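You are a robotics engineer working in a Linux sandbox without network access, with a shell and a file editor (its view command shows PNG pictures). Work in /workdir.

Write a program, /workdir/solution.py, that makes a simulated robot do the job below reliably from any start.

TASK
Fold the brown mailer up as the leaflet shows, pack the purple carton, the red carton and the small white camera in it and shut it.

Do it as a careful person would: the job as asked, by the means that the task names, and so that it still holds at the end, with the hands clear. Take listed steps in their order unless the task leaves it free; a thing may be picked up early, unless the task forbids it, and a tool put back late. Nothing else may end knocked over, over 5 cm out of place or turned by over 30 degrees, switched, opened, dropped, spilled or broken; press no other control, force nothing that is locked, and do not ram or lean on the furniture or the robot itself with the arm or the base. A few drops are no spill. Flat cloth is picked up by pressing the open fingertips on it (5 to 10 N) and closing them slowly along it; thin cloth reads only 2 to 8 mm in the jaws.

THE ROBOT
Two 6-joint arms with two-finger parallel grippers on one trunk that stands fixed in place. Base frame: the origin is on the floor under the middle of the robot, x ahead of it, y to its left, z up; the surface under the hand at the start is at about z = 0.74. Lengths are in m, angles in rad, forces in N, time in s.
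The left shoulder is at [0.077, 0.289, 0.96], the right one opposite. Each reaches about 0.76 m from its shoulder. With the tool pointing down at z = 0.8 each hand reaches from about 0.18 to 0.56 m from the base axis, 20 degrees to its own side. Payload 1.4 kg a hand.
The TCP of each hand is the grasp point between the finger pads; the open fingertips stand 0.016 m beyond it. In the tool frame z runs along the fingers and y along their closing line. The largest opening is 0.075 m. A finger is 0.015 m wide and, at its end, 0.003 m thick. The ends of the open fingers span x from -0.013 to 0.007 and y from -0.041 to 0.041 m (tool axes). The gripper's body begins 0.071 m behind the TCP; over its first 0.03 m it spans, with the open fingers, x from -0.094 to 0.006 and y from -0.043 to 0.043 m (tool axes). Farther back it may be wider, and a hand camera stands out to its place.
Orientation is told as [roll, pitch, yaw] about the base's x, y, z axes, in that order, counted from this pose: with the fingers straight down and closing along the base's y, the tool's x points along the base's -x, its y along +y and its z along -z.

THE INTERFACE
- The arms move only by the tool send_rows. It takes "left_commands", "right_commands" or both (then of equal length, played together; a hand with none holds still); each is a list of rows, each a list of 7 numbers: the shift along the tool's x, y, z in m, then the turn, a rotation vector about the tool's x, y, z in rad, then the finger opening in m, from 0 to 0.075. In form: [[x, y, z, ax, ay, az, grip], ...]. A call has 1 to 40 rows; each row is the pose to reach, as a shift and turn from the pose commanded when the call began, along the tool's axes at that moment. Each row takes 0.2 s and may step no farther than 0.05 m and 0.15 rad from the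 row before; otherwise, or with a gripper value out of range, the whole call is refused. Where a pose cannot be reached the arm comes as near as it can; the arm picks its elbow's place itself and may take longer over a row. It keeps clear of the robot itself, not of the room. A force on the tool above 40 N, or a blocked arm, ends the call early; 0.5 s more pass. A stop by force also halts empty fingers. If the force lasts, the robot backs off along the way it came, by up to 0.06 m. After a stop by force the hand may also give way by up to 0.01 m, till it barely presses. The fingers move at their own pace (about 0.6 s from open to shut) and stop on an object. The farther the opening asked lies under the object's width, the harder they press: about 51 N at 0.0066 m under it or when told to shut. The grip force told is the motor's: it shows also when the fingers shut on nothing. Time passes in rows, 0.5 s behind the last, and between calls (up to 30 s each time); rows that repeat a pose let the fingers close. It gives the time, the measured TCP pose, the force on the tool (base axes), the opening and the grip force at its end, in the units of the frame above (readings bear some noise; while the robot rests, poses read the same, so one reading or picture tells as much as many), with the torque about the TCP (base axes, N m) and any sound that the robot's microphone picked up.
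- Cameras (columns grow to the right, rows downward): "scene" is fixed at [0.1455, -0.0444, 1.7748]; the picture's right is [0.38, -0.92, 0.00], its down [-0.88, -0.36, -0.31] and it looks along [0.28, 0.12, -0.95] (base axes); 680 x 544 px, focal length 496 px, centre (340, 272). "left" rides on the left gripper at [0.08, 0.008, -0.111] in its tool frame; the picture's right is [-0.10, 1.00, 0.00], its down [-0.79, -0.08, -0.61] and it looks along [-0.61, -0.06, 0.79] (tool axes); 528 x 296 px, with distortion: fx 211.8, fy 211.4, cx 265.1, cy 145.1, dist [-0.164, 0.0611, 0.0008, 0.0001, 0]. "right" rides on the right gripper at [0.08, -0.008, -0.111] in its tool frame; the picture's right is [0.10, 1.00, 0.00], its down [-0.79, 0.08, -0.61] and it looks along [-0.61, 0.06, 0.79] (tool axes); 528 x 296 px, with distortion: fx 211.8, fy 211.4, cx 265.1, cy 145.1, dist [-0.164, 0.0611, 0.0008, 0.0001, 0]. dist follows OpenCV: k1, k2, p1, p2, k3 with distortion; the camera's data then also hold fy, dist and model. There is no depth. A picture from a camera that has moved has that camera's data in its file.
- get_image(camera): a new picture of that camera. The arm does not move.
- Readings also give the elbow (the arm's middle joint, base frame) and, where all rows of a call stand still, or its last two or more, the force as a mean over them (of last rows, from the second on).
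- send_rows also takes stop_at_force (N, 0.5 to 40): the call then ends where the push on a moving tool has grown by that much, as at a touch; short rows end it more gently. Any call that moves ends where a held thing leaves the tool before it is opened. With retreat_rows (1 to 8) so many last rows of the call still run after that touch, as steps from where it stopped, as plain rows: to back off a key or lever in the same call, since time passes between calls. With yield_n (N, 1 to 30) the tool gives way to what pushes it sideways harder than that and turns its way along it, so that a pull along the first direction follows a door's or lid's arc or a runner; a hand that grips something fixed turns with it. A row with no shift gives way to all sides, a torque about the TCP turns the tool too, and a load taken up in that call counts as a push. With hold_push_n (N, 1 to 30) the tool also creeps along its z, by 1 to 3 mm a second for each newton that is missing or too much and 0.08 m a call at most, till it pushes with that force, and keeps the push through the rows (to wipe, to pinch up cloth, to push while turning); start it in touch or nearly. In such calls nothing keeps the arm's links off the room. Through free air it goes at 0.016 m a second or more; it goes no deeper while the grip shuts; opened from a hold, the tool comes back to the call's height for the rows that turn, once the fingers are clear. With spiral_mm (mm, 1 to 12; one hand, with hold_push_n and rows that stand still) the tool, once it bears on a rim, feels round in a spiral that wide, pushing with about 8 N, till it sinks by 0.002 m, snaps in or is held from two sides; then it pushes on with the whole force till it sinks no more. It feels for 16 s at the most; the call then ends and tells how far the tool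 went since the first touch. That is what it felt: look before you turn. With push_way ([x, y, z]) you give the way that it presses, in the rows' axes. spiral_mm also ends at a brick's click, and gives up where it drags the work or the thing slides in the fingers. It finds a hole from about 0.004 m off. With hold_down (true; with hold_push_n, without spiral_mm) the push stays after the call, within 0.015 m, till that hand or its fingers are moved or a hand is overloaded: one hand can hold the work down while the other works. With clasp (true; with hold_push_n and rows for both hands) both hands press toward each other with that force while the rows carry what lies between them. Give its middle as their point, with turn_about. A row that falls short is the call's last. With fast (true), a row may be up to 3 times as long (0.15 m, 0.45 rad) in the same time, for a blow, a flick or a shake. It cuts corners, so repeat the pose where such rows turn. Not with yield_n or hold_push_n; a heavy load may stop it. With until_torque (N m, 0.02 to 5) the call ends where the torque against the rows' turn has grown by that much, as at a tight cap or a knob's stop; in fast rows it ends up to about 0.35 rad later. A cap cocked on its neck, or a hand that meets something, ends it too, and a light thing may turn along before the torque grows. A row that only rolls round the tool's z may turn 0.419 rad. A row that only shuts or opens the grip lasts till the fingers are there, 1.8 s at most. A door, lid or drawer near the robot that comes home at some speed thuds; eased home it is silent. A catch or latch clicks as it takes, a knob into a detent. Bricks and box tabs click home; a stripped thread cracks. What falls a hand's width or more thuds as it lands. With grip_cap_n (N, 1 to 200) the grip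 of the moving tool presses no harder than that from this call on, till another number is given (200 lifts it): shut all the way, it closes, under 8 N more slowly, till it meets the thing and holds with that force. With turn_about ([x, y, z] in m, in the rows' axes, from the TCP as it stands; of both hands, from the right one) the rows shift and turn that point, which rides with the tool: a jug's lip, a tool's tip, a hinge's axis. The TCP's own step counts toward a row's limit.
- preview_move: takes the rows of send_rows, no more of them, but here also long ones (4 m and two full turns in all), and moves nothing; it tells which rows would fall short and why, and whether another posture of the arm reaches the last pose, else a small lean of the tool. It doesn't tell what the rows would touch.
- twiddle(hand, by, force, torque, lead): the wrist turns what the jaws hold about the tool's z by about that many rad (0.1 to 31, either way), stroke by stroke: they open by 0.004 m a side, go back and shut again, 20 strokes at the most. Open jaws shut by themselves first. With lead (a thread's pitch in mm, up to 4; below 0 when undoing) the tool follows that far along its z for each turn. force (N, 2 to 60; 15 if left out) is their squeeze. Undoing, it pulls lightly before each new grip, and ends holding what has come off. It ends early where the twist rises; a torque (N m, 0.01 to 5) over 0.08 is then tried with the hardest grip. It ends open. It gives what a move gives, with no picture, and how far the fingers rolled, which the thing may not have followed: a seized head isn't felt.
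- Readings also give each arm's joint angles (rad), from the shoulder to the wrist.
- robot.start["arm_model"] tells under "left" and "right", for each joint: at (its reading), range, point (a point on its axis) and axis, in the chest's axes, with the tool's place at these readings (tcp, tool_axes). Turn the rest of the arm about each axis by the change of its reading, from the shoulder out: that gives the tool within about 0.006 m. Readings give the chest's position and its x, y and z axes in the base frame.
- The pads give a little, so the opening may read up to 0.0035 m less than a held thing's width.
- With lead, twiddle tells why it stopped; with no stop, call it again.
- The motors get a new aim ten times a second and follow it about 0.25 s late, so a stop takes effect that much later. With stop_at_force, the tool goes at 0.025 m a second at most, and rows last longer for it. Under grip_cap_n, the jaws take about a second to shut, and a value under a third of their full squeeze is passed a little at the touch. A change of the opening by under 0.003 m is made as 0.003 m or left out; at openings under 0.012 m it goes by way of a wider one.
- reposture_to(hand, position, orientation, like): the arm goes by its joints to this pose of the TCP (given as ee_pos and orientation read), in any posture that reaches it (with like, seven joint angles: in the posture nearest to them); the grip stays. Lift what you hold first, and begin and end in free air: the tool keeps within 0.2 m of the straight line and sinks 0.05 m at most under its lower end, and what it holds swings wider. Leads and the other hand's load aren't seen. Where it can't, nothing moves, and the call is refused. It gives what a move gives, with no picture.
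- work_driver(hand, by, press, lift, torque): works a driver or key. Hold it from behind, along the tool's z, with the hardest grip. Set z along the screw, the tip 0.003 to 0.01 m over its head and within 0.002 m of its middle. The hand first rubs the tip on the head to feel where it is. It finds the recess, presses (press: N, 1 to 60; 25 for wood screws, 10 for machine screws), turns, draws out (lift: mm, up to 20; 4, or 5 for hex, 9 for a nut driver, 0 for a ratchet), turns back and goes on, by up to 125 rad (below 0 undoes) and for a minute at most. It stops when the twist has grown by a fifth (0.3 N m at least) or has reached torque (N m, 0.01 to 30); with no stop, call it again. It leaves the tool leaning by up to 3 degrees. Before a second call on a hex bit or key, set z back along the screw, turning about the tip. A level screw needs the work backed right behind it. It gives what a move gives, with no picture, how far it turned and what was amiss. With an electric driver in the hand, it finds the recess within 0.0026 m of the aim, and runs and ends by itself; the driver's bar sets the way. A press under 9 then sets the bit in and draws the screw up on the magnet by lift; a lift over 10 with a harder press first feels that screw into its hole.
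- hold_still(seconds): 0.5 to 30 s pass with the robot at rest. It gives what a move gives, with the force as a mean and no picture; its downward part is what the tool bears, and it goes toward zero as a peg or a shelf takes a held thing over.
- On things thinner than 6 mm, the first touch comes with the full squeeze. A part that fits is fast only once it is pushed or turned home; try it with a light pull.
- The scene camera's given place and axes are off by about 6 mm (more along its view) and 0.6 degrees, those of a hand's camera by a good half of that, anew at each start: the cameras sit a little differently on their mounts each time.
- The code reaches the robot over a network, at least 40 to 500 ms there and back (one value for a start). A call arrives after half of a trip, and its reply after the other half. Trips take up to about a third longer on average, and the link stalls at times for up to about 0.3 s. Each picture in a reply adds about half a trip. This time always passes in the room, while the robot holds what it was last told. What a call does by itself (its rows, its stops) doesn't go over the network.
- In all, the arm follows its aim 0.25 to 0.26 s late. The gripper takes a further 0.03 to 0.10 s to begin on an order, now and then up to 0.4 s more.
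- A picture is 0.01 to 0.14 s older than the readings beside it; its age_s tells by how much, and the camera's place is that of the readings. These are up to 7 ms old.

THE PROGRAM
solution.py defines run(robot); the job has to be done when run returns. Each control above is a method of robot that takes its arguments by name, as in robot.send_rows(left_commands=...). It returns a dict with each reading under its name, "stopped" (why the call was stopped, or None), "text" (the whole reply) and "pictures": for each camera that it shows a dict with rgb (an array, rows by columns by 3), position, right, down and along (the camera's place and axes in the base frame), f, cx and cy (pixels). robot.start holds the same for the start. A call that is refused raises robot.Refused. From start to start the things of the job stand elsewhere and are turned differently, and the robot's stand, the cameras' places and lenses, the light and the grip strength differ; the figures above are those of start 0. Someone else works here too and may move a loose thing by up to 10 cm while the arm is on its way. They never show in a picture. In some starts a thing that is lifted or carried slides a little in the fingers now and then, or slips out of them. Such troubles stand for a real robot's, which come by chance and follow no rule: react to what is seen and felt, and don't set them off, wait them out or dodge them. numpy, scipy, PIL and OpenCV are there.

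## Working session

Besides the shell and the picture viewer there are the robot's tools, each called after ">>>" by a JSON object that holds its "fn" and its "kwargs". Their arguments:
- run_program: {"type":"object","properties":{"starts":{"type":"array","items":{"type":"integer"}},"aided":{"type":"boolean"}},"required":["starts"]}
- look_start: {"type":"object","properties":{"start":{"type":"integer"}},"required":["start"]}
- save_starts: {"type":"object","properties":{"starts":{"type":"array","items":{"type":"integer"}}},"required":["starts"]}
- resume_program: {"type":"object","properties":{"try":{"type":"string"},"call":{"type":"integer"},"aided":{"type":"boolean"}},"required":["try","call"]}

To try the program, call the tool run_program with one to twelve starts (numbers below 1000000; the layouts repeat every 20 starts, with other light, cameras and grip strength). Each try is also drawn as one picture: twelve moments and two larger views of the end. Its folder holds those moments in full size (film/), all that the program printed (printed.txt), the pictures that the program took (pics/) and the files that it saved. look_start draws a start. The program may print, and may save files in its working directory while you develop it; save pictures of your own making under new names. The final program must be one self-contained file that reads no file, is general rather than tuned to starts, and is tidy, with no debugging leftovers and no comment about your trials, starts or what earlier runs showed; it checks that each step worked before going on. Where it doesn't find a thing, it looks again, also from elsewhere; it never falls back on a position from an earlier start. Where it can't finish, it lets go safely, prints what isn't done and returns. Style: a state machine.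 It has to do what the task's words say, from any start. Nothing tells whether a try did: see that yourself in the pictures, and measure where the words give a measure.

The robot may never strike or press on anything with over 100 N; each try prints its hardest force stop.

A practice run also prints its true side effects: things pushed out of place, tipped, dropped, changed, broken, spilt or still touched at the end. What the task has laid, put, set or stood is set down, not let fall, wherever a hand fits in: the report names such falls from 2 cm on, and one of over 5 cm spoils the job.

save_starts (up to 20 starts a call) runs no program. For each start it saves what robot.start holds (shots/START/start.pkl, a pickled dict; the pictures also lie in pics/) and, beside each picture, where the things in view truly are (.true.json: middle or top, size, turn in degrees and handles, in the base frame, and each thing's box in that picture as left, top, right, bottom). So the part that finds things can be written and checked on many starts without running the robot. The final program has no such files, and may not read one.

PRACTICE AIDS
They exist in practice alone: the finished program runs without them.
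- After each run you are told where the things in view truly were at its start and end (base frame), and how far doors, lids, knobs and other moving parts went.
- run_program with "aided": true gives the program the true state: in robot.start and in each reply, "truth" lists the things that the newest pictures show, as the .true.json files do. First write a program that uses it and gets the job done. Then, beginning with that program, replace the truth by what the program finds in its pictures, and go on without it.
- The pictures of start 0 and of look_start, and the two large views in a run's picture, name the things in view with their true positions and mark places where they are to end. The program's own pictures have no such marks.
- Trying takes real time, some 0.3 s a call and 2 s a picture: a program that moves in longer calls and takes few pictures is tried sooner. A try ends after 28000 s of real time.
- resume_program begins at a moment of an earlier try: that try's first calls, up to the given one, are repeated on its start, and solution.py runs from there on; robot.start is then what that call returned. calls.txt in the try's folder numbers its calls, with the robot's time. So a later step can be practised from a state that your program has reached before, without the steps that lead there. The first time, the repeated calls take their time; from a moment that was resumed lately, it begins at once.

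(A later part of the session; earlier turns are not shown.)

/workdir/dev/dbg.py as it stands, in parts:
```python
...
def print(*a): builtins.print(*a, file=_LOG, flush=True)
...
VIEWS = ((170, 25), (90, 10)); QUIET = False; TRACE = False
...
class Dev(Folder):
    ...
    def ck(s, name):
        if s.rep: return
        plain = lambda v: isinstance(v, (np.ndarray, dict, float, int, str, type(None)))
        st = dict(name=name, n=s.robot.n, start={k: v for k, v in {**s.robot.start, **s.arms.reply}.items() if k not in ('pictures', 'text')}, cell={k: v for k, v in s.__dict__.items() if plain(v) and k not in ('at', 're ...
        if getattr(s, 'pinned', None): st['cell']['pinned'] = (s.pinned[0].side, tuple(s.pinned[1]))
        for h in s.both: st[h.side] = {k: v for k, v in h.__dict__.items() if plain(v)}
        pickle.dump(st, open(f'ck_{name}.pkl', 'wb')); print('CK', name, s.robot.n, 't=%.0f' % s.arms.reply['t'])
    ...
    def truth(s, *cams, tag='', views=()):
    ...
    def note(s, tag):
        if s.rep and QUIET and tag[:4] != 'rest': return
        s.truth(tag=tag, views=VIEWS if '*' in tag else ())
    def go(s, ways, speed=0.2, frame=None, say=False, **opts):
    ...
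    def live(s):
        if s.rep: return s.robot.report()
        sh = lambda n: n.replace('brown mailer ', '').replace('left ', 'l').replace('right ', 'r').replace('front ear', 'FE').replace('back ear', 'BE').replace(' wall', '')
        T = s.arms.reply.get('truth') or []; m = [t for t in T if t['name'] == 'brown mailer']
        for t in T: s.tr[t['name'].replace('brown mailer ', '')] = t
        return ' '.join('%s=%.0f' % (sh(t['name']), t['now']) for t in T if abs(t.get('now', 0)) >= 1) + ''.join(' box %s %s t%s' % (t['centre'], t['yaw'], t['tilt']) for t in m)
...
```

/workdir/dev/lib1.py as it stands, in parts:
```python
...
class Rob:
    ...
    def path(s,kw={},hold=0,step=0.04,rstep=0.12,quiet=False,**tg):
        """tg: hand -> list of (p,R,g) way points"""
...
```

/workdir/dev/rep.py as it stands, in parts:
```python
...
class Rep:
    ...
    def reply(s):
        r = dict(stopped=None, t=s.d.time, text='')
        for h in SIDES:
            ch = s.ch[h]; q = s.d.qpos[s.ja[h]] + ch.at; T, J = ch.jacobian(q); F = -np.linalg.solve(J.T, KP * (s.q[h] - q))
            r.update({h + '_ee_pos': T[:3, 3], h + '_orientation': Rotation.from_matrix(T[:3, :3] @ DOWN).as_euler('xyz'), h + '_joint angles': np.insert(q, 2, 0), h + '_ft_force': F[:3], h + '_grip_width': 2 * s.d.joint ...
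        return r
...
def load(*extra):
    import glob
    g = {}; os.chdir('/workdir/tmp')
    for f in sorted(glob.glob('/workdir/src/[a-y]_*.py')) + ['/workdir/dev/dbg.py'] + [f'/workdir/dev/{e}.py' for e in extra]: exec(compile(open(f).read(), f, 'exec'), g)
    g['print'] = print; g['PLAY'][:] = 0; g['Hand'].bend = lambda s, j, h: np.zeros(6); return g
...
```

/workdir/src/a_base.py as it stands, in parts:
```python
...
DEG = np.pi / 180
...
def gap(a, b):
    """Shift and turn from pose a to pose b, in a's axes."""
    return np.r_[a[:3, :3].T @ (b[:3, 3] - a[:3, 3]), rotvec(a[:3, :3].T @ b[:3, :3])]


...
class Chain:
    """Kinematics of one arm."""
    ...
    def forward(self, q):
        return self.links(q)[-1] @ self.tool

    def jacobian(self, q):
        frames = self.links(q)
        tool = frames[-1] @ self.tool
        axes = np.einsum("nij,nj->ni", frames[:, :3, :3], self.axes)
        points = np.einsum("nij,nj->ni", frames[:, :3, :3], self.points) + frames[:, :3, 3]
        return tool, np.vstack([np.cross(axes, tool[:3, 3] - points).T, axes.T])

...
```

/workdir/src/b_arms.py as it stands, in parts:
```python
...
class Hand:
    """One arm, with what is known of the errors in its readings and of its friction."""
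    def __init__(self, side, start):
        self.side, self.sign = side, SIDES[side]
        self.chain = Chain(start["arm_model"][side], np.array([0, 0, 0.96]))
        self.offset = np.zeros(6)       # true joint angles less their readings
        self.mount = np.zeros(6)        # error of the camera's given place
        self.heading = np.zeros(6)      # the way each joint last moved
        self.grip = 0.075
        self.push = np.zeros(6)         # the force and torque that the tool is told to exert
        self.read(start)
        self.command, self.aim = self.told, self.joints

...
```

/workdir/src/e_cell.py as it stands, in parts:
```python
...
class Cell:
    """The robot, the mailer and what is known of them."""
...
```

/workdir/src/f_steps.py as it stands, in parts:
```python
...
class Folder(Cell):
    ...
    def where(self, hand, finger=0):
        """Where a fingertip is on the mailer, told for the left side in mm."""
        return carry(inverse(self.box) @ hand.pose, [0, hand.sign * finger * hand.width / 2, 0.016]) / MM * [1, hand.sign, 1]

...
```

```bash
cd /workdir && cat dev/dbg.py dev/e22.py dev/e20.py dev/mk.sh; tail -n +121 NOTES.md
```

```text
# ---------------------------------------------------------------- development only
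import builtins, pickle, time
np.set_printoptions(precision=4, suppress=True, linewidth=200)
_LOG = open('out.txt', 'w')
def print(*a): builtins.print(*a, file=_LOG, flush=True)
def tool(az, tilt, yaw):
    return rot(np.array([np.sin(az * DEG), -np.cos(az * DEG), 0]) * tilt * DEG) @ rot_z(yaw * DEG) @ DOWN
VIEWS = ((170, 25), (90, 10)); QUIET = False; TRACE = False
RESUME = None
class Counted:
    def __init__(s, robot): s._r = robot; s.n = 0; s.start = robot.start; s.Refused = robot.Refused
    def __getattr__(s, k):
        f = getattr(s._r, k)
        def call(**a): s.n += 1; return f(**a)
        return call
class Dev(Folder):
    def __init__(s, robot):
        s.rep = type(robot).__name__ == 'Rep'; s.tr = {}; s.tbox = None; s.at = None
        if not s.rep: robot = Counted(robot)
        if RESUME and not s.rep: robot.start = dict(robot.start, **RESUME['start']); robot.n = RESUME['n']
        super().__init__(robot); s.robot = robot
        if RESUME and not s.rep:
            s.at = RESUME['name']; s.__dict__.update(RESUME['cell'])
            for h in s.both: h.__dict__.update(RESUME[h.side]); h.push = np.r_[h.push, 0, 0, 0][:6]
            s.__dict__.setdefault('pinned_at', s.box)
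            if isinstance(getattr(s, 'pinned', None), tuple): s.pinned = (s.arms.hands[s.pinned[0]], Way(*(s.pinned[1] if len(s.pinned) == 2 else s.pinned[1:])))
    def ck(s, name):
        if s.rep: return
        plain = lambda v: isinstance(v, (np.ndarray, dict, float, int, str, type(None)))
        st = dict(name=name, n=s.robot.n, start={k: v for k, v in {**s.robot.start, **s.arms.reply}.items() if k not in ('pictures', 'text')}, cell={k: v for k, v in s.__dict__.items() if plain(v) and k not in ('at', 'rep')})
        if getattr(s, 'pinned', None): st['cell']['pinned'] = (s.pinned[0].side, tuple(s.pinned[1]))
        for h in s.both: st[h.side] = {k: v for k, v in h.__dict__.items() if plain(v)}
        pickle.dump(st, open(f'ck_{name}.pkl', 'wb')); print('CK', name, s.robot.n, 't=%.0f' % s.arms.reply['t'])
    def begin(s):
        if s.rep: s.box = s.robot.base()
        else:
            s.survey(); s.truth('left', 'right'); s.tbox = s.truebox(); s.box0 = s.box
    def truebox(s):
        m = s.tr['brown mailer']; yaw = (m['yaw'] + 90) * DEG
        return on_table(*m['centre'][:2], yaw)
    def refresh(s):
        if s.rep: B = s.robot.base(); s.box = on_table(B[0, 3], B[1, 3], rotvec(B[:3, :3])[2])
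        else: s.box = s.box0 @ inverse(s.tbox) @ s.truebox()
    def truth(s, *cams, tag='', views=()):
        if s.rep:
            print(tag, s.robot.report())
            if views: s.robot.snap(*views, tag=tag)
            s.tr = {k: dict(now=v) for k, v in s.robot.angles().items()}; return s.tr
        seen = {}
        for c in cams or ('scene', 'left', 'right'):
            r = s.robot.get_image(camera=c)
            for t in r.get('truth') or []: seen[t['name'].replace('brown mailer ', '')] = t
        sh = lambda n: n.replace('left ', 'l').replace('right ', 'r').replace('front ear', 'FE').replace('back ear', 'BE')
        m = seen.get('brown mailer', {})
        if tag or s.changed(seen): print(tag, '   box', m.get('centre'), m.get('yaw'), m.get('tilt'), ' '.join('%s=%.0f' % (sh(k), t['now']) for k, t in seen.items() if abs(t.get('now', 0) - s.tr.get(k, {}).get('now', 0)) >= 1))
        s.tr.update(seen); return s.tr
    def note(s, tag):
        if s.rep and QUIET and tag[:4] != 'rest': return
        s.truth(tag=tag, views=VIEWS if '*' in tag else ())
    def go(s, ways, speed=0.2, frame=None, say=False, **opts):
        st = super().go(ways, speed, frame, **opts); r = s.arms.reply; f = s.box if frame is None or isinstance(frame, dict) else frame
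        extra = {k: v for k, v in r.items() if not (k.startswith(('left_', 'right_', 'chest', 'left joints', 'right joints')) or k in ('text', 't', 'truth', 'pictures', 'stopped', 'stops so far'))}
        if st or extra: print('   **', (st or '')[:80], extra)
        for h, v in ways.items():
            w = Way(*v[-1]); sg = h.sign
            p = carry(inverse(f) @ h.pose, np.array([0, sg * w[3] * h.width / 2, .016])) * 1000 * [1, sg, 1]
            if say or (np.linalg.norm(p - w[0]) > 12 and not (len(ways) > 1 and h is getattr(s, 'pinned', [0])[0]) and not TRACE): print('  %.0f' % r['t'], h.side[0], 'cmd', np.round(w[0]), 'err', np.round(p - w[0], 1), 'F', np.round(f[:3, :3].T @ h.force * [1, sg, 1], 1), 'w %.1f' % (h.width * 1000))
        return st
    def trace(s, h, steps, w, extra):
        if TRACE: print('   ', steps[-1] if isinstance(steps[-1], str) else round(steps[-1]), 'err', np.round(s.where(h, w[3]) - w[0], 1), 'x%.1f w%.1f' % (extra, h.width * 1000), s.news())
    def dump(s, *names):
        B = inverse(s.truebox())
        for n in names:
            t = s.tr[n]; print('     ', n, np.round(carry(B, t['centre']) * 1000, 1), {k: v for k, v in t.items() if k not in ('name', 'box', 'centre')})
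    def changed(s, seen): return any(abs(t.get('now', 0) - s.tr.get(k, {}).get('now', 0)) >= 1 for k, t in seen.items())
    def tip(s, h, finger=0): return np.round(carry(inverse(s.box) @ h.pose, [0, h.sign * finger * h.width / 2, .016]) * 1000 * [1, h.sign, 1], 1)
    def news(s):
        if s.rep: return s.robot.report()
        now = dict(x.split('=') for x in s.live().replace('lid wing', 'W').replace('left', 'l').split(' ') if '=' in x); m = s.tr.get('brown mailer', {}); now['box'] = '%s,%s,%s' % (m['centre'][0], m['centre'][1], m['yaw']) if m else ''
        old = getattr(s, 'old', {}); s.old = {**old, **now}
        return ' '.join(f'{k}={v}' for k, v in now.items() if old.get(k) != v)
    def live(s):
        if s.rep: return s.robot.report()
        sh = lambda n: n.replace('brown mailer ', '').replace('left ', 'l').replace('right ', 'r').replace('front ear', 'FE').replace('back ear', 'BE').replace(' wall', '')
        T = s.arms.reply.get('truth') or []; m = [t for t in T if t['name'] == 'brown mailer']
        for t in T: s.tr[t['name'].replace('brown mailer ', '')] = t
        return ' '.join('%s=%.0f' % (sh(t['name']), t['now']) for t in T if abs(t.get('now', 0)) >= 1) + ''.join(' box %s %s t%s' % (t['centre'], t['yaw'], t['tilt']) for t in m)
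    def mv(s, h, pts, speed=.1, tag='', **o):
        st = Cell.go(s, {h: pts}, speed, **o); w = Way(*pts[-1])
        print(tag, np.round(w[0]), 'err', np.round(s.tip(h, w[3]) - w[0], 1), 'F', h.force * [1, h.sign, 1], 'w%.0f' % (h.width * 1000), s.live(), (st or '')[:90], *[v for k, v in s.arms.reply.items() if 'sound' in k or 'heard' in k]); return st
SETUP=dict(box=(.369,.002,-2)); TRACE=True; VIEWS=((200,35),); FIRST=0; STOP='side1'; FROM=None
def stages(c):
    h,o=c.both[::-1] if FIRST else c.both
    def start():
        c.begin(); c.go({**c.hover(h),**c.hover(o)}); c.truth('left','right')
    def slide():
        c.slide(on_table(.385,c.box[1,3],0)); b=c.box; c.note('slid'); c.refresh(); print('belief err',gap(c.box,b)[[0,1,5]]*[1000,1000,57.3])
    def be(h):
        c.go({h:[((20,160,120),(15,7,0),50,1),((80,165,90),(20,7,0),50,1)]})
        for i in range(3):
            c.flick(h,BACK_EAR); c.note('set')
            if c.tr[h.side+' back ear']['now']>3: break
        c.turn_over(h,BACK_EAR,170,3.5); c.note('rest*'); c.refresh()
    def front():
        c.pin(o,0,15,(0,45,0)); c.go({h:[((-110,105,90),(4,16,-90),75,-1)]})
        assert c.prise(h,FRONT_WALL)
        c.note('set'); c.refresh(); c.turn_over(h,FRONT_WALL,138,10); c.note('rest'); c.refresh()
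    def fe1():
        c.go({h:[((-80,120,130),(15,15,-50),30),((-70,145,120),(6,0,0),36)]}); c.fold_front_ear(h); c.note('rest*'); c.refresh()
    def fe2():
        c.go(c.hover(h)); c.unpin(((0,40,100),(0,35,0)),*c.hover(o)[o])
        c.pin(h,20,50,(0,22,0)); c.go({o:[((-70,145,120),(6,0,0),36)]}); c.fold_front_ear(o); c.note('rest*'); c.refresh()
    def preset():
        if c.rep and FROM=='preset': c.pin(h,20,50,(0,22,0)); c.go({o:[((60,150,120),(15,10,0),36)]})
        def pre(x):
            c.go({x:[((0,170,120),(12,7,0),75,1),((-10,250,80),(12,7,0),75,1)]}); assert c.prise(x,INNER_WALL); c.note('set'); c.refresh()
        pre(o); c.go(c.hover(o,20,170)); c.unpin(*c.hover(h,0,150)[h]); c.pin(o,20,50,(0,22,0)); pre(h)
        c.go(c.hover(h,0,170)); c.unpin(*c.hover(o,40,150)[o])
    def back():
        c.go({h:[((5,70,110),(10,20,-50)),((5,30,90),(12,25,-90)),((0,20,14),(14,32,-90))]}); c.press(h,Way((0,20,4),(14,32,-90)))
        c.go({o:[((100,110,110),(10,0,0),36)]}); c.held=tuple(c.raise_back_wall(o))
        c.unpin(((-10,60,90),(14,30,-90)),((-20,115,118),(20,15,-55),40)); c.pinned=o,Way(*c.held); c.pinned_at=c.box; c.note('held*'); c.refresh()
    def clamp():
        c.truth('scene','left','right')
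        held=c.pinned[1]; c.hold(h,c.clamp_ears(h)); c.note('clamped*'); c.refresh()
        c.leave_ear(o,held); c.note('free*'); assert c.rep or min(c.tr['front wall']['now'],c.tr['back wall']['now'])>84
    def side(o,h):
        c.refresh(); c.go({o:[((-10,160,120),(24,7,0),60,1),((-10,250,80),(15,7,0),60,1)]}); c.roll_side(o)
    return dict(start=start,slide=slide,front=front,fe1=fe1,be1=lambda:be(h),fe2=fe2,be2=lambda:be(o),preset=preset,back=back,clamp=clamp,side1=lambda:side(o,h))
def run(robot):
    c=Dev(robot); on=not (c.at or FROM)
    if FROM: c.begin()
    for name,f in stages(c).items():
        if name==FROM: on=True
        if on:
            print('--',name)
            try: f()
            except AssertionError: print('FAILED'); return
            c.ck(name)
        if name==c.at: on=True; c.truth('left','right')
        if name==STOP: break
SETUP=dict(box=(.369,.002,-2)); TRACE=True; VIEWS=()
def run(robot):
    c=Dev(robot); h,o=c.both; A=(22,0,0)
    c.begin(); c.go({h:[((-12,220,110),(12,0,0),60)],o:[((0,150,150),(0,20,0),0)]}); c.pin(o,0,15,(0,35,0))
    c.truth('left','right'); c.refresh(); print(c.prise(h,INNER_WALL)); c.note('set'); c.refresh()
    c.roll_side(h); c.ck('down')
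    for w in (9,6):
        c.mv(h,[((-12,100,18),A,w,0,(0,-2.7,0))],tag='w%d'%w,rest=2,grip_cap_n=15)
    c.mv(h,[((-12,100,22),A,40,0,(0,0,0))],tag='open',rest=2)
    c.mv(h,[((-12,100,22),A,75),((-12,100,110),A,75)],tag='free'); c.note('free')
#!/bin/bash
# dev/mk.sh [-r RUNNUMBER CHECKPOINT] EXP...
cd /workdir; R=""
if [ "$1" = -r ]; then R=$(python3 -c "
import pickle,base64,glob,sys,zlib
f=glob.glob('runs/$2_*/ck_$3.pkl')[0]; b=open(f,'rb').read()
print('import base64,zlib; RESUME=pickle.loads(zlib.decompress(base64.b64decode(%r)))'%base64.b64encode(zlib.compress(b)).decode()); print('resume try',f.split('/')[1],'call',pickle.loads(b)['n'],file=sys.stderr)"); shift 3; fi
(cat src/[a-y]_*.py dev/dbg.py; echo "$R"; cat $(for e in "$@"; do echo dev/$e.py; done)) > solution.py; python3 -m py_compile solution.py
```

```bash
cd /workdir && cut -c1-170 runs/040*/out.txt | tail -50; ls runs/040*/ runs/040*/pics | head -50
```

```text
-- clamp
    across err [-1.5  0.7 -2.4] x0.0 w3.0 lFE=91 rBE=74 lBE=91 rW=-1 front=79
    down err [-0.9  1.2 -1.1] x0.0 w3.0 lFE=90 lBE=90 front=83 box=0.386,0.0,-94.0
    down err [-1.   1.3  2. ] x0.0 w3.0 rBE=73 linner=15 box=0.387,0.0,-94.0
    down err [-1.3  1.   1.1] x0.0 w3.0 box=0.387,0.0,-95.0
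    hard err [-1.3  1.1  1.1] x0.0 w2.1 lFE=91 front=87
clamped*    box [0.387, 0.0, 0.741] -95.0 0 
free*    box [0.393, 0.0, 0.742] -92.0 0 rBE=86 lid=-6
CK clamp 224 t=290
-- side1
    25 err [-2.8 -1.1  0.6] x-0.2 w50.1 rinner=18 lFE=90 lBE=91 top=2 router=4 back=91 box=0.392,0.0,-92.0
    52 err [-2.  -0.7 -1. ] x-0.1 w40.5 rinner=28 top=8 router=15
    78 err [-1.2 -2.4  2.1] x-0.6 w30.3 top=9 router=42
    105 err [-1.4 -0.5 -1.9] x-0.7 w23.4 rinner=30 top=10 router=64
raised*    box [0.392, 0.0, 0.742] -92.0 0 rinner wall=16 rwall top=1
    62 err [-1.  -3.7  2.5] x-0.7 w0.0 rinner=18 top=2 router=41
    96 err [-1.1 -1.4 -0.5] x-0.9 w30.0 rinner=25 top=7 router=67
    123 err [-1.5 -0.5 -1.4] x-1.1 w55.2 router=89 rBE=90
    147 err [-1.8  0.6 -1.4] x-1.2 w72.3 top=17 rinner=42 router=90
    172 err [-1.7  2.6 -3.9] x-1.7 w72.3 top=24 rinner=66
flat*    box [0.392, 0.0, 0.741] -92.0 0 
    200 err [-3.4  1.1 -5.3] x-0.8 w61.5 rinner=96
    230 err [-1.9 -0.4  0.4] x-0.7 w42.3 rinner=121 top=22 lBE=90 rBE=91 front=86
half*    box [0.392, 0.0, 0.741] -92.0 0 
    243 err [-0.   5.1 -0.4] x0.0 w25.8 rinner=135 rFE=90 top=26 lBE=91 rBE=90
    252 err [-0.1 -1.4  1.6] x0.0 w24.9 rinner=133 top=28
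    260 err [-0.2 -2.9  2.8] x0.0 w17.4 rinner=127 top=43 box=0.393,0.0,-92.0
    266 err [ 0.1 -3.6  2.5] x0.0 w12.3 rinner=123 top=53
    270 err [ 0.8 -3.3  2.8] x0.0 w9.6 rinner=121 top=58
down*    box [0.393, 0.0, 0.741] -92.0 0 
CK side1 260 t=325
runs/040_start11/:
calls.txt
ck_clamp.pkl
ck_side1.pkl
film
film.png
out.txt
pics
printed.txt
solution.py

runs/040_start11/pics:
240_right.json
240_right.png
241_left.json
241_left.png
242_right.json
242_right.png
243_scene.json
243_scene.png
244_left.json
244_left.png
245_right.json
245_right.png
254_scene.json
254_scene.png
255_left.json
255_left.png
256_right.json
256_right.png
259_scene.json
259_scene.png
260_left.json
260_left.png
261_right.json
261_right.png
270_scene.json
270_scene.png
271_left.json
271_left.png
272_right.json
272_right.png
279_scene.json
279_scene.png
280_left.json
280_left.png
281_right.json
281_right.png
284_scene.json
284_scene.png
```

```bash
cd /workdir && ls runs/040*/pics | tail -8; cat dev/mont.py | head -30; python3 dev/mont.py 040 1.3 2 - 284 285 286; cat runs/040*/printed.txt | tail -20
```

```text
286_right.json
286_right.png
295_scene.json
295_scene.png
296_left.json
296_left.png
297_right.json
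297_right.png
import sys,cv2,glob,numpy as np,os
# usage: mont.py run scale cols [crop x0,y0,x1,y1 | -] names...
run=sys.argv[1]
d=sorted(glob.glob('/workdir/runs/*'))[-1] if run=='last' else glob.glob('/workdir/runs/%s*'%run)[0]
sc=float(sys.argv[2]); cols=int(sys.argv[3]); crop=None if sys.argv[4]=='-' else list(map(int,sys.argv[4].split(',')))
fs=[]
for n in sys.argv[5:]:
    if ':' in n:
        cam,sl=n.split(':',1); al=sorted(glob.glob(d+'/pics/*_%s.png'%cam)) if cam!='film' else sorted(glob.glob(d+'/film/*.png'))
        if ',' in sl or ':' not in sl: fs+=[al[int(i)] for i in sl.split(',') if i]
        else: fs+=al[slice(*[int(x) if x else None for x in sl.split(':')])]
    else: fs+=sorted(glob.glob(d+'/pics/%s*.png'%n))
ims=[]
for f in fs:
    im=cv2.imread(f)
    if crop and im.shape[0]>400: im=im[crop[1]:crop[3],crop[0]:crop[2]]
    im=(255*(im/255.)**0.8).astype(np.uint8)
    ims.append((f,im))
W=int(ims[0][1].shape[1]*sc); out=[]
for f,im in ims:
    im=cv2.resize(im,(W,int(im.shape[0]*W/im.shape[1])),interpolation=cv2.INTER_CUBIC if W>im.shape[1] else cv2.INTER_AREA)
    cv2.putText(im,os.path.basename(f)[:-4],(4,14),0,0.45,(0,255,255),1); out.append(im)
rows=[]
for i in range(0,len(out),cols):
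    r=out[i:i+cols]; H=max(x.shape[0] for x in r)
    r=[np.pad(x,((0,H-x.shape[0]),(0,0),(0,0))) for x in r]+[np.zeros((H,W,3),np.uint8)]*(cols-len(r))
    rows.append(np.hstack(r))
cv2.imwrite('/workdir/tmp/a.png',np.vstack(rows))
```

View /workdir/tmp/a.png

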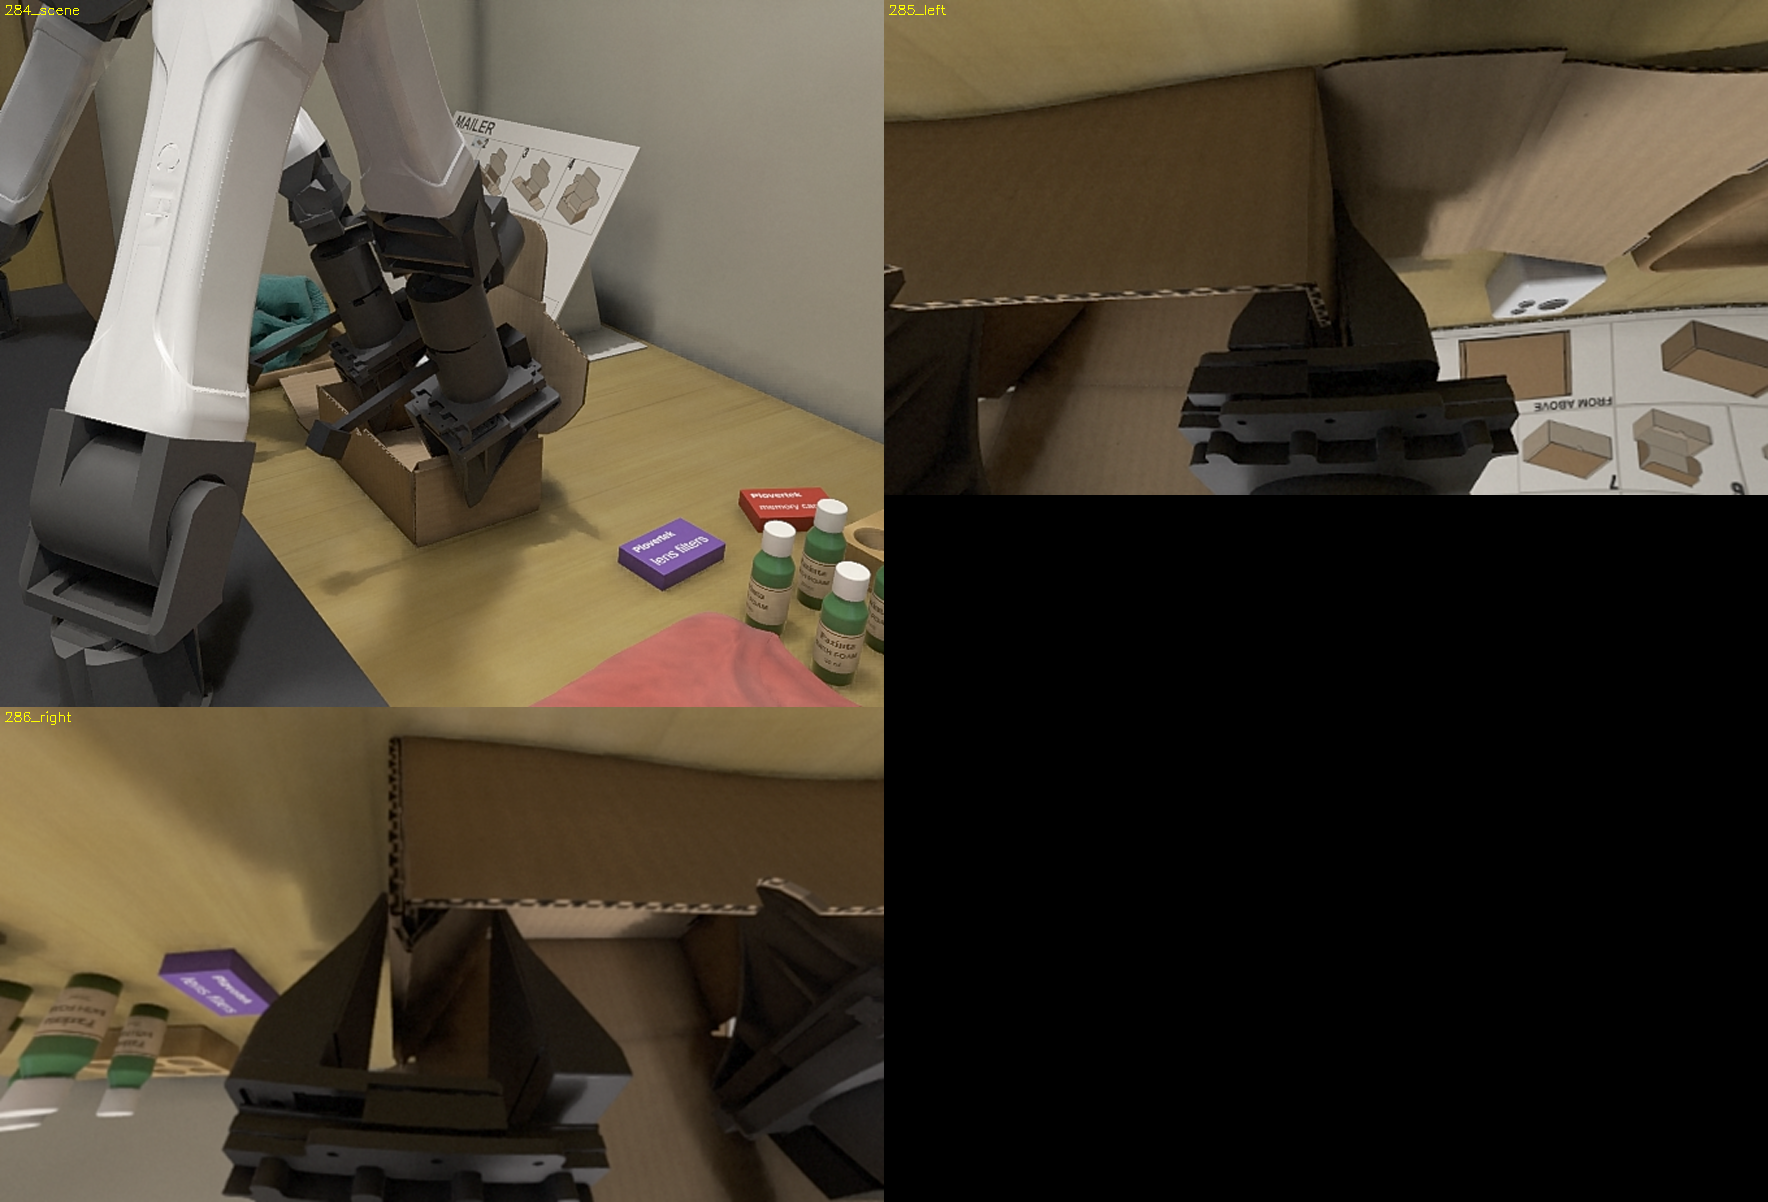

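```bash
cd /workdir && cat > dev/e23.py <<'EOF'
TRACE=True; VIEWS=()
def run(robot):
    c=Dev(robot); h,o=c.both; A=(22,0,0)
    c.truth('left','right'); p=c.where(o); print(p, c.live())
    def sh(tag):
        print('    ', {k: round(c.tr[k]['now'],1) for k in ('right outer wall','right wall top','right inner wall','front wall','back wall','right front ear','right back ear') if k in c.tr})
    def mv(z,f,tag,w=0,**k):
        Cell.go(c,{o:[((p[0],100.3,p[2]+z),A,9.6,0,(0,0,-f),w)]},.05,**k)
        print(tag,'tip',np.round(c.where(o),1),'F',o.force,'w%.1f'%(o.width*1000),c.arms.reply['stopped'],[ (k,v) for k,v in c.arms.reply.items() if 'sound' in k or 'heard' in k or 'micro' in k]); c.live(); sh(tag)
    print(list(c.tr))
    mv(0,0,'pinch',grip_cap_n=12,rest=1)
    for z,f in ((-2,8),(-4,15),(-6,22)): mv(z,f,'down%d'%f,rest=2)
    c.ck('pulled')
    mv(-6,22,'cap25',grip_cap_n=25,rest=1)
    mv(-8,28,'down28',rest=2)
    print(c.arms.reply['text'][-600:])
    c.note('x')
    mv(-6,0,'ease',rest=1)
    mv(-6,0,'open14',w=14,rest=2)
    mv(-6,0,'open30',w=30,rest=2)
    c.note('y')
EOF
dev/mk.sh -r 040 side1 e23
```

```text
resume try 040_start11 call 260
```

>>> {"fn": "resume_program", "kwargs": {"try": "040_start11", "call": 260, "aided": true}}

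```text
start 11: the program ran to its end; ended at 339 s after 17 calls; force stops 0; side effects: mailer is still touched; mailer left front ear is still touched; mailer left back ear is still touched; mailer right inner is still touched; mailer lid is still touched; picture: runs/041_start11/film.png
truly, at the start (base frame, m): brown mailer middle [0.369, 0.002, 0.741], turned -92.0 degrees; purple carton middle [0.495, -0.225, 0.748], turned -86.0 degrees; brown mailer inside top [0.373, 0.002, 0.743], turned -92.0 degrees; red carton middle [0.634, -0.232, 0.748], turned -119.0 degrees; small white camera middle [0.483, 0.225, 0.754], turned -85.0 degrees; brown mailer right wall top middle [0.363, -0.176, 0.741], turned to 0.0 degrees (shut 90.0, open 0.0); brown mailer right inner wall middle [0.362, -0.214, 0.741], turned to 0.0 degrees (shut 90.0, open 0.0); brown mailer left front ear middle [0.277, 0.133, 0.741], turned to -0.0 degrees (shut 90.0, open 0.0); brown mailer right outer wall middle [0.364, -0.137, 0.741], turned to 0.0 degrees (shut 90.0, open 0.0); brown mailer left outer wall middle [0.373, 0.141, 0.741], turned to 0.0 degrees (shut 90.0, open 0.0); brown mailer left wall top middle [0.375, 0.18, 0.741], turned to 0.0 degrees (shut 90.0, open 0.0); brown mailer left inner wall middle [0.376, 0.218, 0.741], turned to 0.0 degrees (shut 90.0, open 0.0); brown mailer right front ear middle [0.269, -0.122, 0.741], turned to -0.0 degrees (shut 90.0, open 0.0); brown mailer right back ear middle [0.46, -0.129, 0.741], turned to 0.0 degrees (shut 90.0, open 0.0); brown mailer front wall middle [0.272, 0.005, 0.741], turned to 0.0 degrees (shut 90.0, open 0.0); travel bottle middle [0.495, -0.32, 0.782], turned -115.0 degrees
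truly, at the end (base frame, m): brown mailer middle [0.393, 0.0, 0.741], turned -92.0 degrees; purple carton middle [0.495, -0.225, 0.748], turned -86.0 degrees; red carton middle [0.634, -0.232, 0.748], turned -119.0 degrees; small white camera middle [0.493, 0.223, 0.754], turned -92.0 degrees; brown mailer right outer wall middle [0.389, -0.103, 0.777], turned to 89.7 degrees (shut 90.0, open 0.0); brown mailer right inner wall middle [0.389, -0.09, 0.783], turned to 115.2 degrees (shut 90.0, open 0.0); brown mailer right front ear middle [0.353, -0.098, 0.777], turned to 89.9 degrees (shut 90.0, open 0.0); brown mailer left front ear middle [0.361, 0.101, 0.777], turned to 90.5 degrees (shut 90.0, open 0.0); brown mailer right wall top middle [0.389, -0.101, 0.815], turned to 51.6 degrees (shut 90.0, open 0.0); brown mailer left back ear middle [0.43, 0.098, 0.775], turned to 90.6 degrees (shut 90.0, open 0.0); brown mailer left outer wall middle [0.399, 0.139, 0.742], turned to 0.5 degrees (shut 90.0, open 0.0); brown mailer left wall top middle [0.401, 0.178, 0.742], turned to -0.1 degrees (shut 90.0, open 0.0); brown mailer front wall middle [0.329, 0.003, 0.777], turned to 86.5 degrees (shut 90.0, open 0.0); brown mailer left inner wall middle [0.402, 0.215, 0.751], turned to 14.7 degrees (shut 90.0, open 0.0); brown mailer back wall middle [0.454, -0.002, 0.777], turned to 91.2 degrees (shut 90.0, open 0.0); brown mailer right lid wing middle [0.452, -0.121, 0.873], turned to -1.3 degrees (shut 90.0, open 0.0)
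truly, parts that move: brown mailer right wall top turns from 90 (shut) to 0 (open) degrees: 0 at the start, 0 to 60.5 on the way, 51.6 at the end; brown mailer right inner wall turns from 90 (shut) to 0 (open) degrees: 0 at the start, 0 to 135 on the way, 115.2 at the end; brown mailer left front ear turns from 90 (shut) to 0 (open) degrees: -0 at the start, -0 to 92.7 on the way, 90.5 at the end; brown mailer right outer wall turns from 90 (shut) to 0 (open) degrees: 0 at the start, 0 to 90.4 on the way, 89.7 at the end; brown mailer left outer wall turns from 90 (shut) to 0 (open) degrees: 0 at the start, 0 to 0.5 on the way, 0.5 at the end; brown mailer left wall top turns from 90 (shut) to 0 (open) degrees: 0 at the start, -0.1 to 0 on the way, -0.1 at the end; brown mailer left inner wall turns from 90 (shut) to 0 (open) degrees: 0 at the start, 0 to 14.7 on the way, 14.7 at the end; brown mailer right front ear turns from 90 (shut) to 0 (open) degrees: -0 at the start, -0 to 93.2 on the way, 89.9 at the end
```

```bash
cd /workdir && cut -c1-250 $(ls -d runs/* | tail -1)/out.txt
```

```text
[-9.2292 96.7123 21.0412] router=90 rinner=121 rFE=90 lFE=90 rwall top=58 lBE=91 rBE=90 front=86 linner=15 back=91 box [0.393, 0.0, 0.741] -92.0 t0
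['brown mailer', 'purple carton', 'inside', 'red carton', 'small white camera', 'right outer wall', 'left outer wall', 'left front ear', 'right front ear', 'right wall top', 'left wall top', 'right inner wall', 'left inner wall', 'front wall', 'right
pinch tip [-7.9 99.  21.7] F [-0.2  0.8 -3.3] w8.4 None []
     {'right outer wall': 90.4, 'right wall top': 58.9, 'right inner wall': 120.6, 'front wall': 86.5, 'back wall': 91.2, 'right front ear': 90.0, 'right back ear': 89.9}
down8 tip [-10.5  98.4  19.4] F [-0.9 -0.5 11.5] w8.4 None []
     {'right outer wall': 90.4, 'right wall top': 59.0, 'right inner wall': 120.5, 'front wall': 86.5, 'back wall': 91.2, 'right front ear': 90.0, 'right back ear': 89.9}
down15 tip [-10.9  98.3  18.5] F [-1.  -0.2 20.4] w8.4 None []
     {'right outer wall': 90.4, 'right wall top': 59.2, 'right inner wall': 120.4, 'front wall': 86.5, 'back wall': 91.2, 'right front ear': 90.0, 'right back ear': 89.9}
down22 tip [-15.5 101.4  12.5] F [ 0.6  0.2 25.9] w8.4 None []
     {'right outer wall': 90.4, 'right wall top': 59.6, 'right inner wall': 120.0, 'front wall': 86.5, 'back wall': 91.2, 'right front ear': 90.0, 'right back ear': 89.9}
CK pulled 266 t=331
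cap25 tip [-15.5 101.4  12.5] F [-1.6 -0.2 25.8] w8.4 None []
     {'right outer wall': 90.4, 'right wall top': 59.8, 'right inner wall': 119.9, 'front wall': 86.5, 'back wall': 91.2, 'right front ear': 90.0, 'right back ear': 89.9}
down28 tip [-16.5 102.5  11. ] F [-1.3  1.2 32.9] w8.4 None []
     {'right outer wall': 90.3, 'right wall top': 60.2, 'right inner wall': 119.5, 'front wall': 86.5, 'back wall': 91.2, 'right front ear': 89.9, 'right back ear': 89.9}
5, 0.112, 1.728, 0.482]
left_elbow: [0.193, 0.2111, 1.1843]
right_ee_pos: [0.3665, -0.0955, 0.7669]
right_orientation: [0.045, -0.372, -0.058]
right_ft_force: [-1.3, 1.2, 32.9]
right_mean force: [-0.92, 0.42, 32.43]
right_wrist_torque: [-0.19, -0.12, -0.07]
right_grip_width: 0.0084
right_finger_force: 30.7
right_joint angles: [0.604, 0.513, 0.0, 2.103, 0.197, 1.759, 0.621]
right_elbow: [0.1829, -0.2149, 1.1901]
right joints allow a turn about the tool's z of: [1.396, -2.793]
chest position: [-0.0005, -0.0001, 0.9601]
chest axes: [[1.0, 0.0, 0.0007], [0.0, 1.0, -0.0001], [-0.0007, 0.0001, 1.0]]
x    box [0.393, 0.0, 0.741] -92.0 0 
ease tip [-7.8 98.4 20.8] F [-1.2 -0.3  3.6] w8.4 None []
     {'right outer wall': 90.3, 'right wall top': 60.5, 'right inner wall': 119.2, 'front wall': 86.5, 'back wall': 91.2, 'right front ear': 89.9, 'right back ear': 89.9}
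open14 tip [-7.9 98.1 20.8] F [-0.4  0.2  1.2] w14.7 None []
     {'right outer wall': 90.2, 'right wall top': 58.7, 'right inner wall': 117.7, 'front wall': 86.5, 'back wall': 91.2, 'right front ear': 89.9, 'right back ear': 89.9}
open30 tip [-5.9 96.2 21.3] F [-0.2  1.1 -0.1] w29.7 None []
     {'right outer wall': 89.7, 'right wall top': 51.6, 'right inner wall': 115.2, 'front wall': 86.5, 'back wall': 91.2, 'right front ear': 89.9, 'right back ear': 89.9}
y    box [0.393, 0.0, 0.741] -92.0 0 
```

```bash
cd /workdir
cat src/[a-y]_*.py > tmp/lib.py; python3 - <<'EOF'
import pickle,sys; sys.path.insert(0,'tmp')
from lib import *
np.set_printoptions(precision=4,suppress=True)
a=pickle.load(open('runs/040_start11/ck_side1.pkl','rb')); b=pickle.load(open('runs/041_start11/ck_pulled.pkl','rb'))
ch=Chain(a['start']['arm_model']['right'],np.array([0,0,.96]))
qa,qb=a['right']['joints'],b['right']['joints']; print(qa,qb-qa, a['right']['force'],b['right']['force'])
print('torque', a['start']['right_wrist_torque'], b['start']['right_wrist_torque'])
T,J=ch.jacobian(qb); F=np.r_[b['right']['force']-a['right']['force'], np.subtract(b['start']['right_wrist_torque'],a['start']['right_wrist_torque'])]
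print('tau',J.T@F, 'ratio',(qb-qa)/(J.T@F))
print(ch.forward(qb)[:3,3]-ch.forward(qa)[:3,3], gap(ch.forward(qa),ch.forward(qb))[3:]/DEG)
EOF
```

```text
[0.607 0.49  2.094 0.194 1.761 0.625] [-0.001  0.02   0.007  0.003  0.    -0.004] [-0.4 -1.7  3.7] [ 0.6  0.2 25.9]
torque [-0.08, 0.07, -0.06] [-0.11, 0.01, -0.1]
tau [ 0.339  -8.1679 -5.7445 -1.4984  0.0298  0.1535] ratio [-0.0029 -0.0024 -0.0012 -0.002   0.     -0.0261]
[-0.0059 -0.0047 -0.0088] [ 1.0068  1.3676 -0.5013]
```

```bash
cd /workdir && cat src/d_calib.py
```

```text
# ---------------------------------------------------------------- pictures

class View:
    """A picture with the place of its camera."""

    def __init__(self, picture, hand=None):
        self.rgb, self.hand = picture["rgb"], hand
        self.focal = np.array([picture["f"], picture.get("fy", picture["f"])])
        self.centre = np.array([picture["cx"], picture["cy"]])
        self.dist = np.array(picture.get("dist", np.zeros(5)))
        u, _, v = np.linalg.svd(np.array([picture["right"], picture["down"], picture["along"]]).T)
        self.given = pose(picture["position"], u @ v)
        if hand:
            self.joints, self.width = hand.joints + hand.bend(hand.joints, hand.heading), hand.width
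            self.seat = inverse(hand.chain.forward(hand.joints)) @ self.given
        self.place = self.expected()
        logs = np.log(cv2.GaussianBlur(self.rgb.astype(np.float32), (0, 0), 0.8) + 4)
        self.light = logs.mean(axis=2)
        self.warmth = logs @ np.float32([1, -1.5, 0.5])     # higher on card than on the table, in light and shade
        self.free = ~self.own_gripper()

    def expected(self):
        if not self.hand:
            return self.given
        return self.hand.chain.forward(self.joints + self.hand.offset) @ self.seat @ nudge(self.hand.mount)

    def project(self, points, place=None):
        local = carry(inverse(self.place if place is None else place), points)
        depth = np.maximum(local[..., 2], 1e-3)
        x, y = local[..., 0] / depth, local[..., 1] / depth
        k1, k2, p1, p2, _ = self.dist
        r2 = np.minimum(x * x + y * y, 9.0)
        scale = 1 + k1 * r2 + k2 * r2 * r2
        flat = np.stack([x * scale + 2 * p1 * x * y + p2 * (r2 + 2 * x * x),
                         y * scale + p1 * (r2 + 2 * y * y) + 2 * p2 * x * y], axis=-1)
        return np.clip(flat * self.focal + self.centre, -5000, 5000)

    def shows(self, pixels):
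        """Which of these pixels are in the picture and not on the camera's own gripper."""
        seen = np.all((pixels > 6) & (pixels < np.array(self.free.shape[::-1]) - 6), axis=-1)
        seen[seen] = self.free[pixels[seen, 1].astype(int), pixels[seen, 0].astype(int)]
        return seen

    def own_gripper(self):
        """Mask of the pixels that the camera's own gripper covers."""
        mask = np.zeros(self.rgb.shape[:2], np.uint8)
        if self.hand:
            for sign in (1, -1):
                finger = np.array([(7, 0, 16), (7, 3, 16), (-8, 0, 16), (7, 0, -70), (7, 27, -60), (-94, 0, -60),
                                   (-94, 25, -60), (7, 27, -75)]) * MM
                pixels = self.project((finger + [0, self.width / 2, 0]) * [1, sign, 1], self.seat @ nudge(self.hand.mount))
                cv2.fillConvexPoly(mask, cv2.convexHull(pixels.astype(np.int32)), 1)
            mask[222:, 130:400] = 1
            mask = cv2.dilate(mask, np.ones((17, 17), np.uint8))
        return mask > 0


def blank_rim():
    """Points along the rim of the flat blank, and their outward directions."""
    outlines = [(outline / MM).astype(np.float32) for *_, outline in PANELS.values()]
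    points, normals = [], []
    for outline in outlines:
        for a, b in zip(outline, np.roll(outline, -1, axis=0)):
            count = max(1, int(np.linalg.norm(b - a) / 4))
            normal = unit([b[1] - a[1], a[0] - b[0]])
            for point in a + (b - a) * ((np.arange(count) + 0.5) / count)[:, None]:
                if all(cv2.pointPolygonTest(other, tuple(point + normal * out), False) < 0
                       for other in outlines for out in (2, 5, 8)):
                    points.append([*point, CARD])
                    normals.append([*normal, 0])
    return np.array(points) * MM, np.array(normals)


RIM, RIM_OUT = blank_rim()
STEP_KERNEL = np.r_[np.linspace(0.4, 1, 8), 0, -np.linspace(1, 0.4, 8)] / 5.6


def find_steps(image, pixels, normals, radius, highest):
    """Offset along each normal, and height, of the best downward step in an image."""
    along = np.arange(-radius - 4, radius + 4.01, 0.5)
    tangents = normals[:, ::-1] * [-1, 1]
    profile = 0
    for aside in (-2, 0, 2):
        line = (pixels + aside * tangents)[:, None] + normals[:, None] * along[:, None]
        profile = profile + map_coordinates(image, [line[..., 1], line[..., 0]], order=1, mode="nearest") / 3
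    steps = np.lib.stride_tricks.sliding_window_view(profile, len(STEP_KERNEL), axis=1) @ STEP_KERNEL
    steps[steps > highest] = 0
    along = along[8:-8]
    best = (steps * np.exp(-(along / radius) ** 2 / 2)).argmax(axis=1)
    height = steps[np.arange(len(best)), best]
    weight = np.maximum(steps - 0.7 * height[:, None], 0) * (np.abs(along - along[best][:, None]) < 2.1)
    return (weight * along).sum(axis=1) / (weight.sum(axis=1) + 1e-9), height


def search_blank(view):
    """Rough pose of the flat blank as this picture has it, and the share of its rim that shows there."""
    cell, reach = 0.004, 4
    xs, ys = np.arange(-0.1, 0.95, cell), np.arange(-0.6, 0.7, cell)
    ground = np.stack([*np.meshgrid(xs, ys, indexing="ij"), np.full((len(xs), len(ys)), TABLE)], axis=-1)
    pixels = view.project(ground).astype(np.float32)
    warmth = cv2.GaussianBlur(cv2.remap(view.warmth, pixels[..., 0], pixels[..., 1], cv2.INTER_LINEAR), (0, 0), 1)
    seen = view.shows(pixels)
    steps = []
    for angle in np.arange(16) * np.pi / 8:
        shift = np.round(np.array([np.cos(angle), np.sin(angle)]) * reach).astype(int)
        step = np.roll(warmth, shift, (0, 1)) - np.roll(warmth, -shift, (0, 1))
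        valid = np.roll(seen, shift, (0, 1)) & np.roll(seen, -shift, (0, 1))
        steps.append(np.where(valid, np.where(step < 0.17, np.clip(step / 0.06, -0.5, 1), 0) - 0.2, 0).astype(np.float32))
    rows, columns = slice(65, 175), slice(90, 230)      # where the mailer's middle may lie
    best = (-1, None)
    for yaw in np.radians(np.arange(-45, 46, 3)):
        cells = np.round(RIM[::2] @ rot_z(yaw).T / cell).astype(int)
        ways = np.round((np.arctan2(RIM_OUT[::2, 1], RIM_OUT[::2, 0]) + yaw) * 8 / np.pi).astype(int) % 16
        score = sum(steps[way][rows.start + i:rows.stop + i, columns.start + j:columns.stop + j]
                    for (i, j, _), way in zip(cells, ways)) / len(cells)
        i, j = np.unravel_index(score.argmax(), score.shape)
        if score[i, j] > best[0]:
            best = (score[i, j], on_table(xs[rows][i], ys[columns][j], yaw))
    return best[::-1]


def fit_to_blank(view, blank):
    """The camera's place in the frame of the flat blank, how sure that is, and the number of rim points that agree."""
    start = inverse(blank) @ view.place
    change = np.zeros(6)
    for radius in (14, 14, 10, 7, 5, 4, 3, 3):
        place = start @ nudge(change)
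        pixels = view.project(RIM, place)
        tangents = view.project(RIM + np.cross(RIM_OUT, [0, 0, MM]), place) - pixels
        normals = tangents[:, ::-1] * [1, -1] / (np.linalg.norm(tangents, axis=1)[:, None] + 1e-9)
        normals *= np.sign(((view.project(RIM + RIM_OUT * MM, place) - pixels) * normals).sum(axis=1))[:, None]
        seen = view.shows(pixels)
        offsets, heights = find_steps(view.warmth, pixels, normals, radius, 0.16)
        seen &= heights > 0.03
        slopes = np.stack([((view.project(RIM, start @ nudge(change + d * 1e-4)) - pixels) * normals).sum(axis=1) / 1e-4
                           for d in np.eye(6)], axis=1)
        prior = np.diag(1 / np.repeat([0.01, 0.05], 3) ** 2) * radius ** 2 / 4
        weights = seen * 1.0
        for _ in range(6):
            knowledge = slopes.T @ (weights[:, None] * slopes)
            step = np.linalg.solve(knowledge + prior, slopes.T @ (weights * offsets) - prior @ change)
            misses = offsets - slopes @ step
            weights = seen / (1 + (4 * misses / radius) ** 2)
        change += step
    spread = np.linalg.inv(knowledge / 9 + prior * 0.01)
    return start @ nudge(change), spread, int((seen & (np.abs(misses) < 1)).sum())


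FINGERTIP = np.array([6, 0.7, 16]) * MM       # the corner that stands highest in the hand's picture


def find_fingertips(views):
    """Pixels of the two fingertips, which stay dark in all of a hand's pictures."""
    view = views[0]
    bright = np.max([cv2.GaussianBlur(v.rgb[..., 0].astype(np.float32), (0, 0), 0.6) for v in views], axis=0)
    found = []
    for sign in (1, -1):
        point = (FINGERTIP + [0, view.width / 2, 0]) * [1, sign, 1]
        left, top = np.round(view.project(point, view.seat)).astype(int) - 20
        patch = cv2.resize(bright[top:top + 52, left:left + 40], None, fx=4, fy=4, interpolation=cv2.INTER_CUBIC)
        dark = np.percentile(patch[-40:], 15)
        rows = np.percentile(patch[:80], 30)
        _, labels = cv2.connectedComponents((patch < 0.55 * dark + 0.45 * rows).astype(np.uint8))
        counts = np.bincount(labels[-8:].ravel(), minlength=2)
        ys, xs = np.nonzero(labels == 1 + counts[1:].argmax())
        if len(ys) > 500 and ys.min() > 4:
            apex = np.array([xs[ys < ys.min() + 6].mean(), ys.min()])
            found.append((point, (apex + 0.5) / 4 - 0.5 + [left, top]))
    return found


def calibrate(hands, sightings, blank):
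    """Fit joint offsets, camera mounts and the blank's pose to the sightings of the blank. Returns that pose."""
    tips = {hand: find_fingertips([view for view, *_ in sightings if view.hand is hand]) for hand in hands}
    seats = {view.hand: view for view, *_ in sightings}
    weights = [np.linalg.inv(np.linalg.cholesky(spread + np.diag(np.repeat([0.001, 0.002], 3) ** 2)))
               for _, _, spread in sightings]
    usual = np.r_[[0.1, 0.1, 0.3], np.tile(np.repeat([0.03, 0.03, 0.003, 0.006], 3), len(hands))]

    def apply(values):
        for hand, part in zip(hands, values[3:].reshape(-1, 12)):
            hand.offset, hand.mount = part[:6], part[6:]
        return blank @ nudge([values[0], values[1], 0, 0, 0, values[2]])

    def misses(scaled):
        base = apply(scaled * usual)
        result = [scaled]
        result += [weight @ gap(view.expected(), base @ place) for (view, place, _), weight in zip(sightings, weights)]
        result += [(pixel - seats[hand].project(point, seats[hand].seat @ nudge(hand.mount))) / 0.7
                   for hand in hands for point, pixel in tips[hand]]
        return np.concatenate(result)

    return apply(least_squares(misses, np.zeros(len(usual)), loss="soft_l1", f_scale=2, ftol=1e-4).x * usual)
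```

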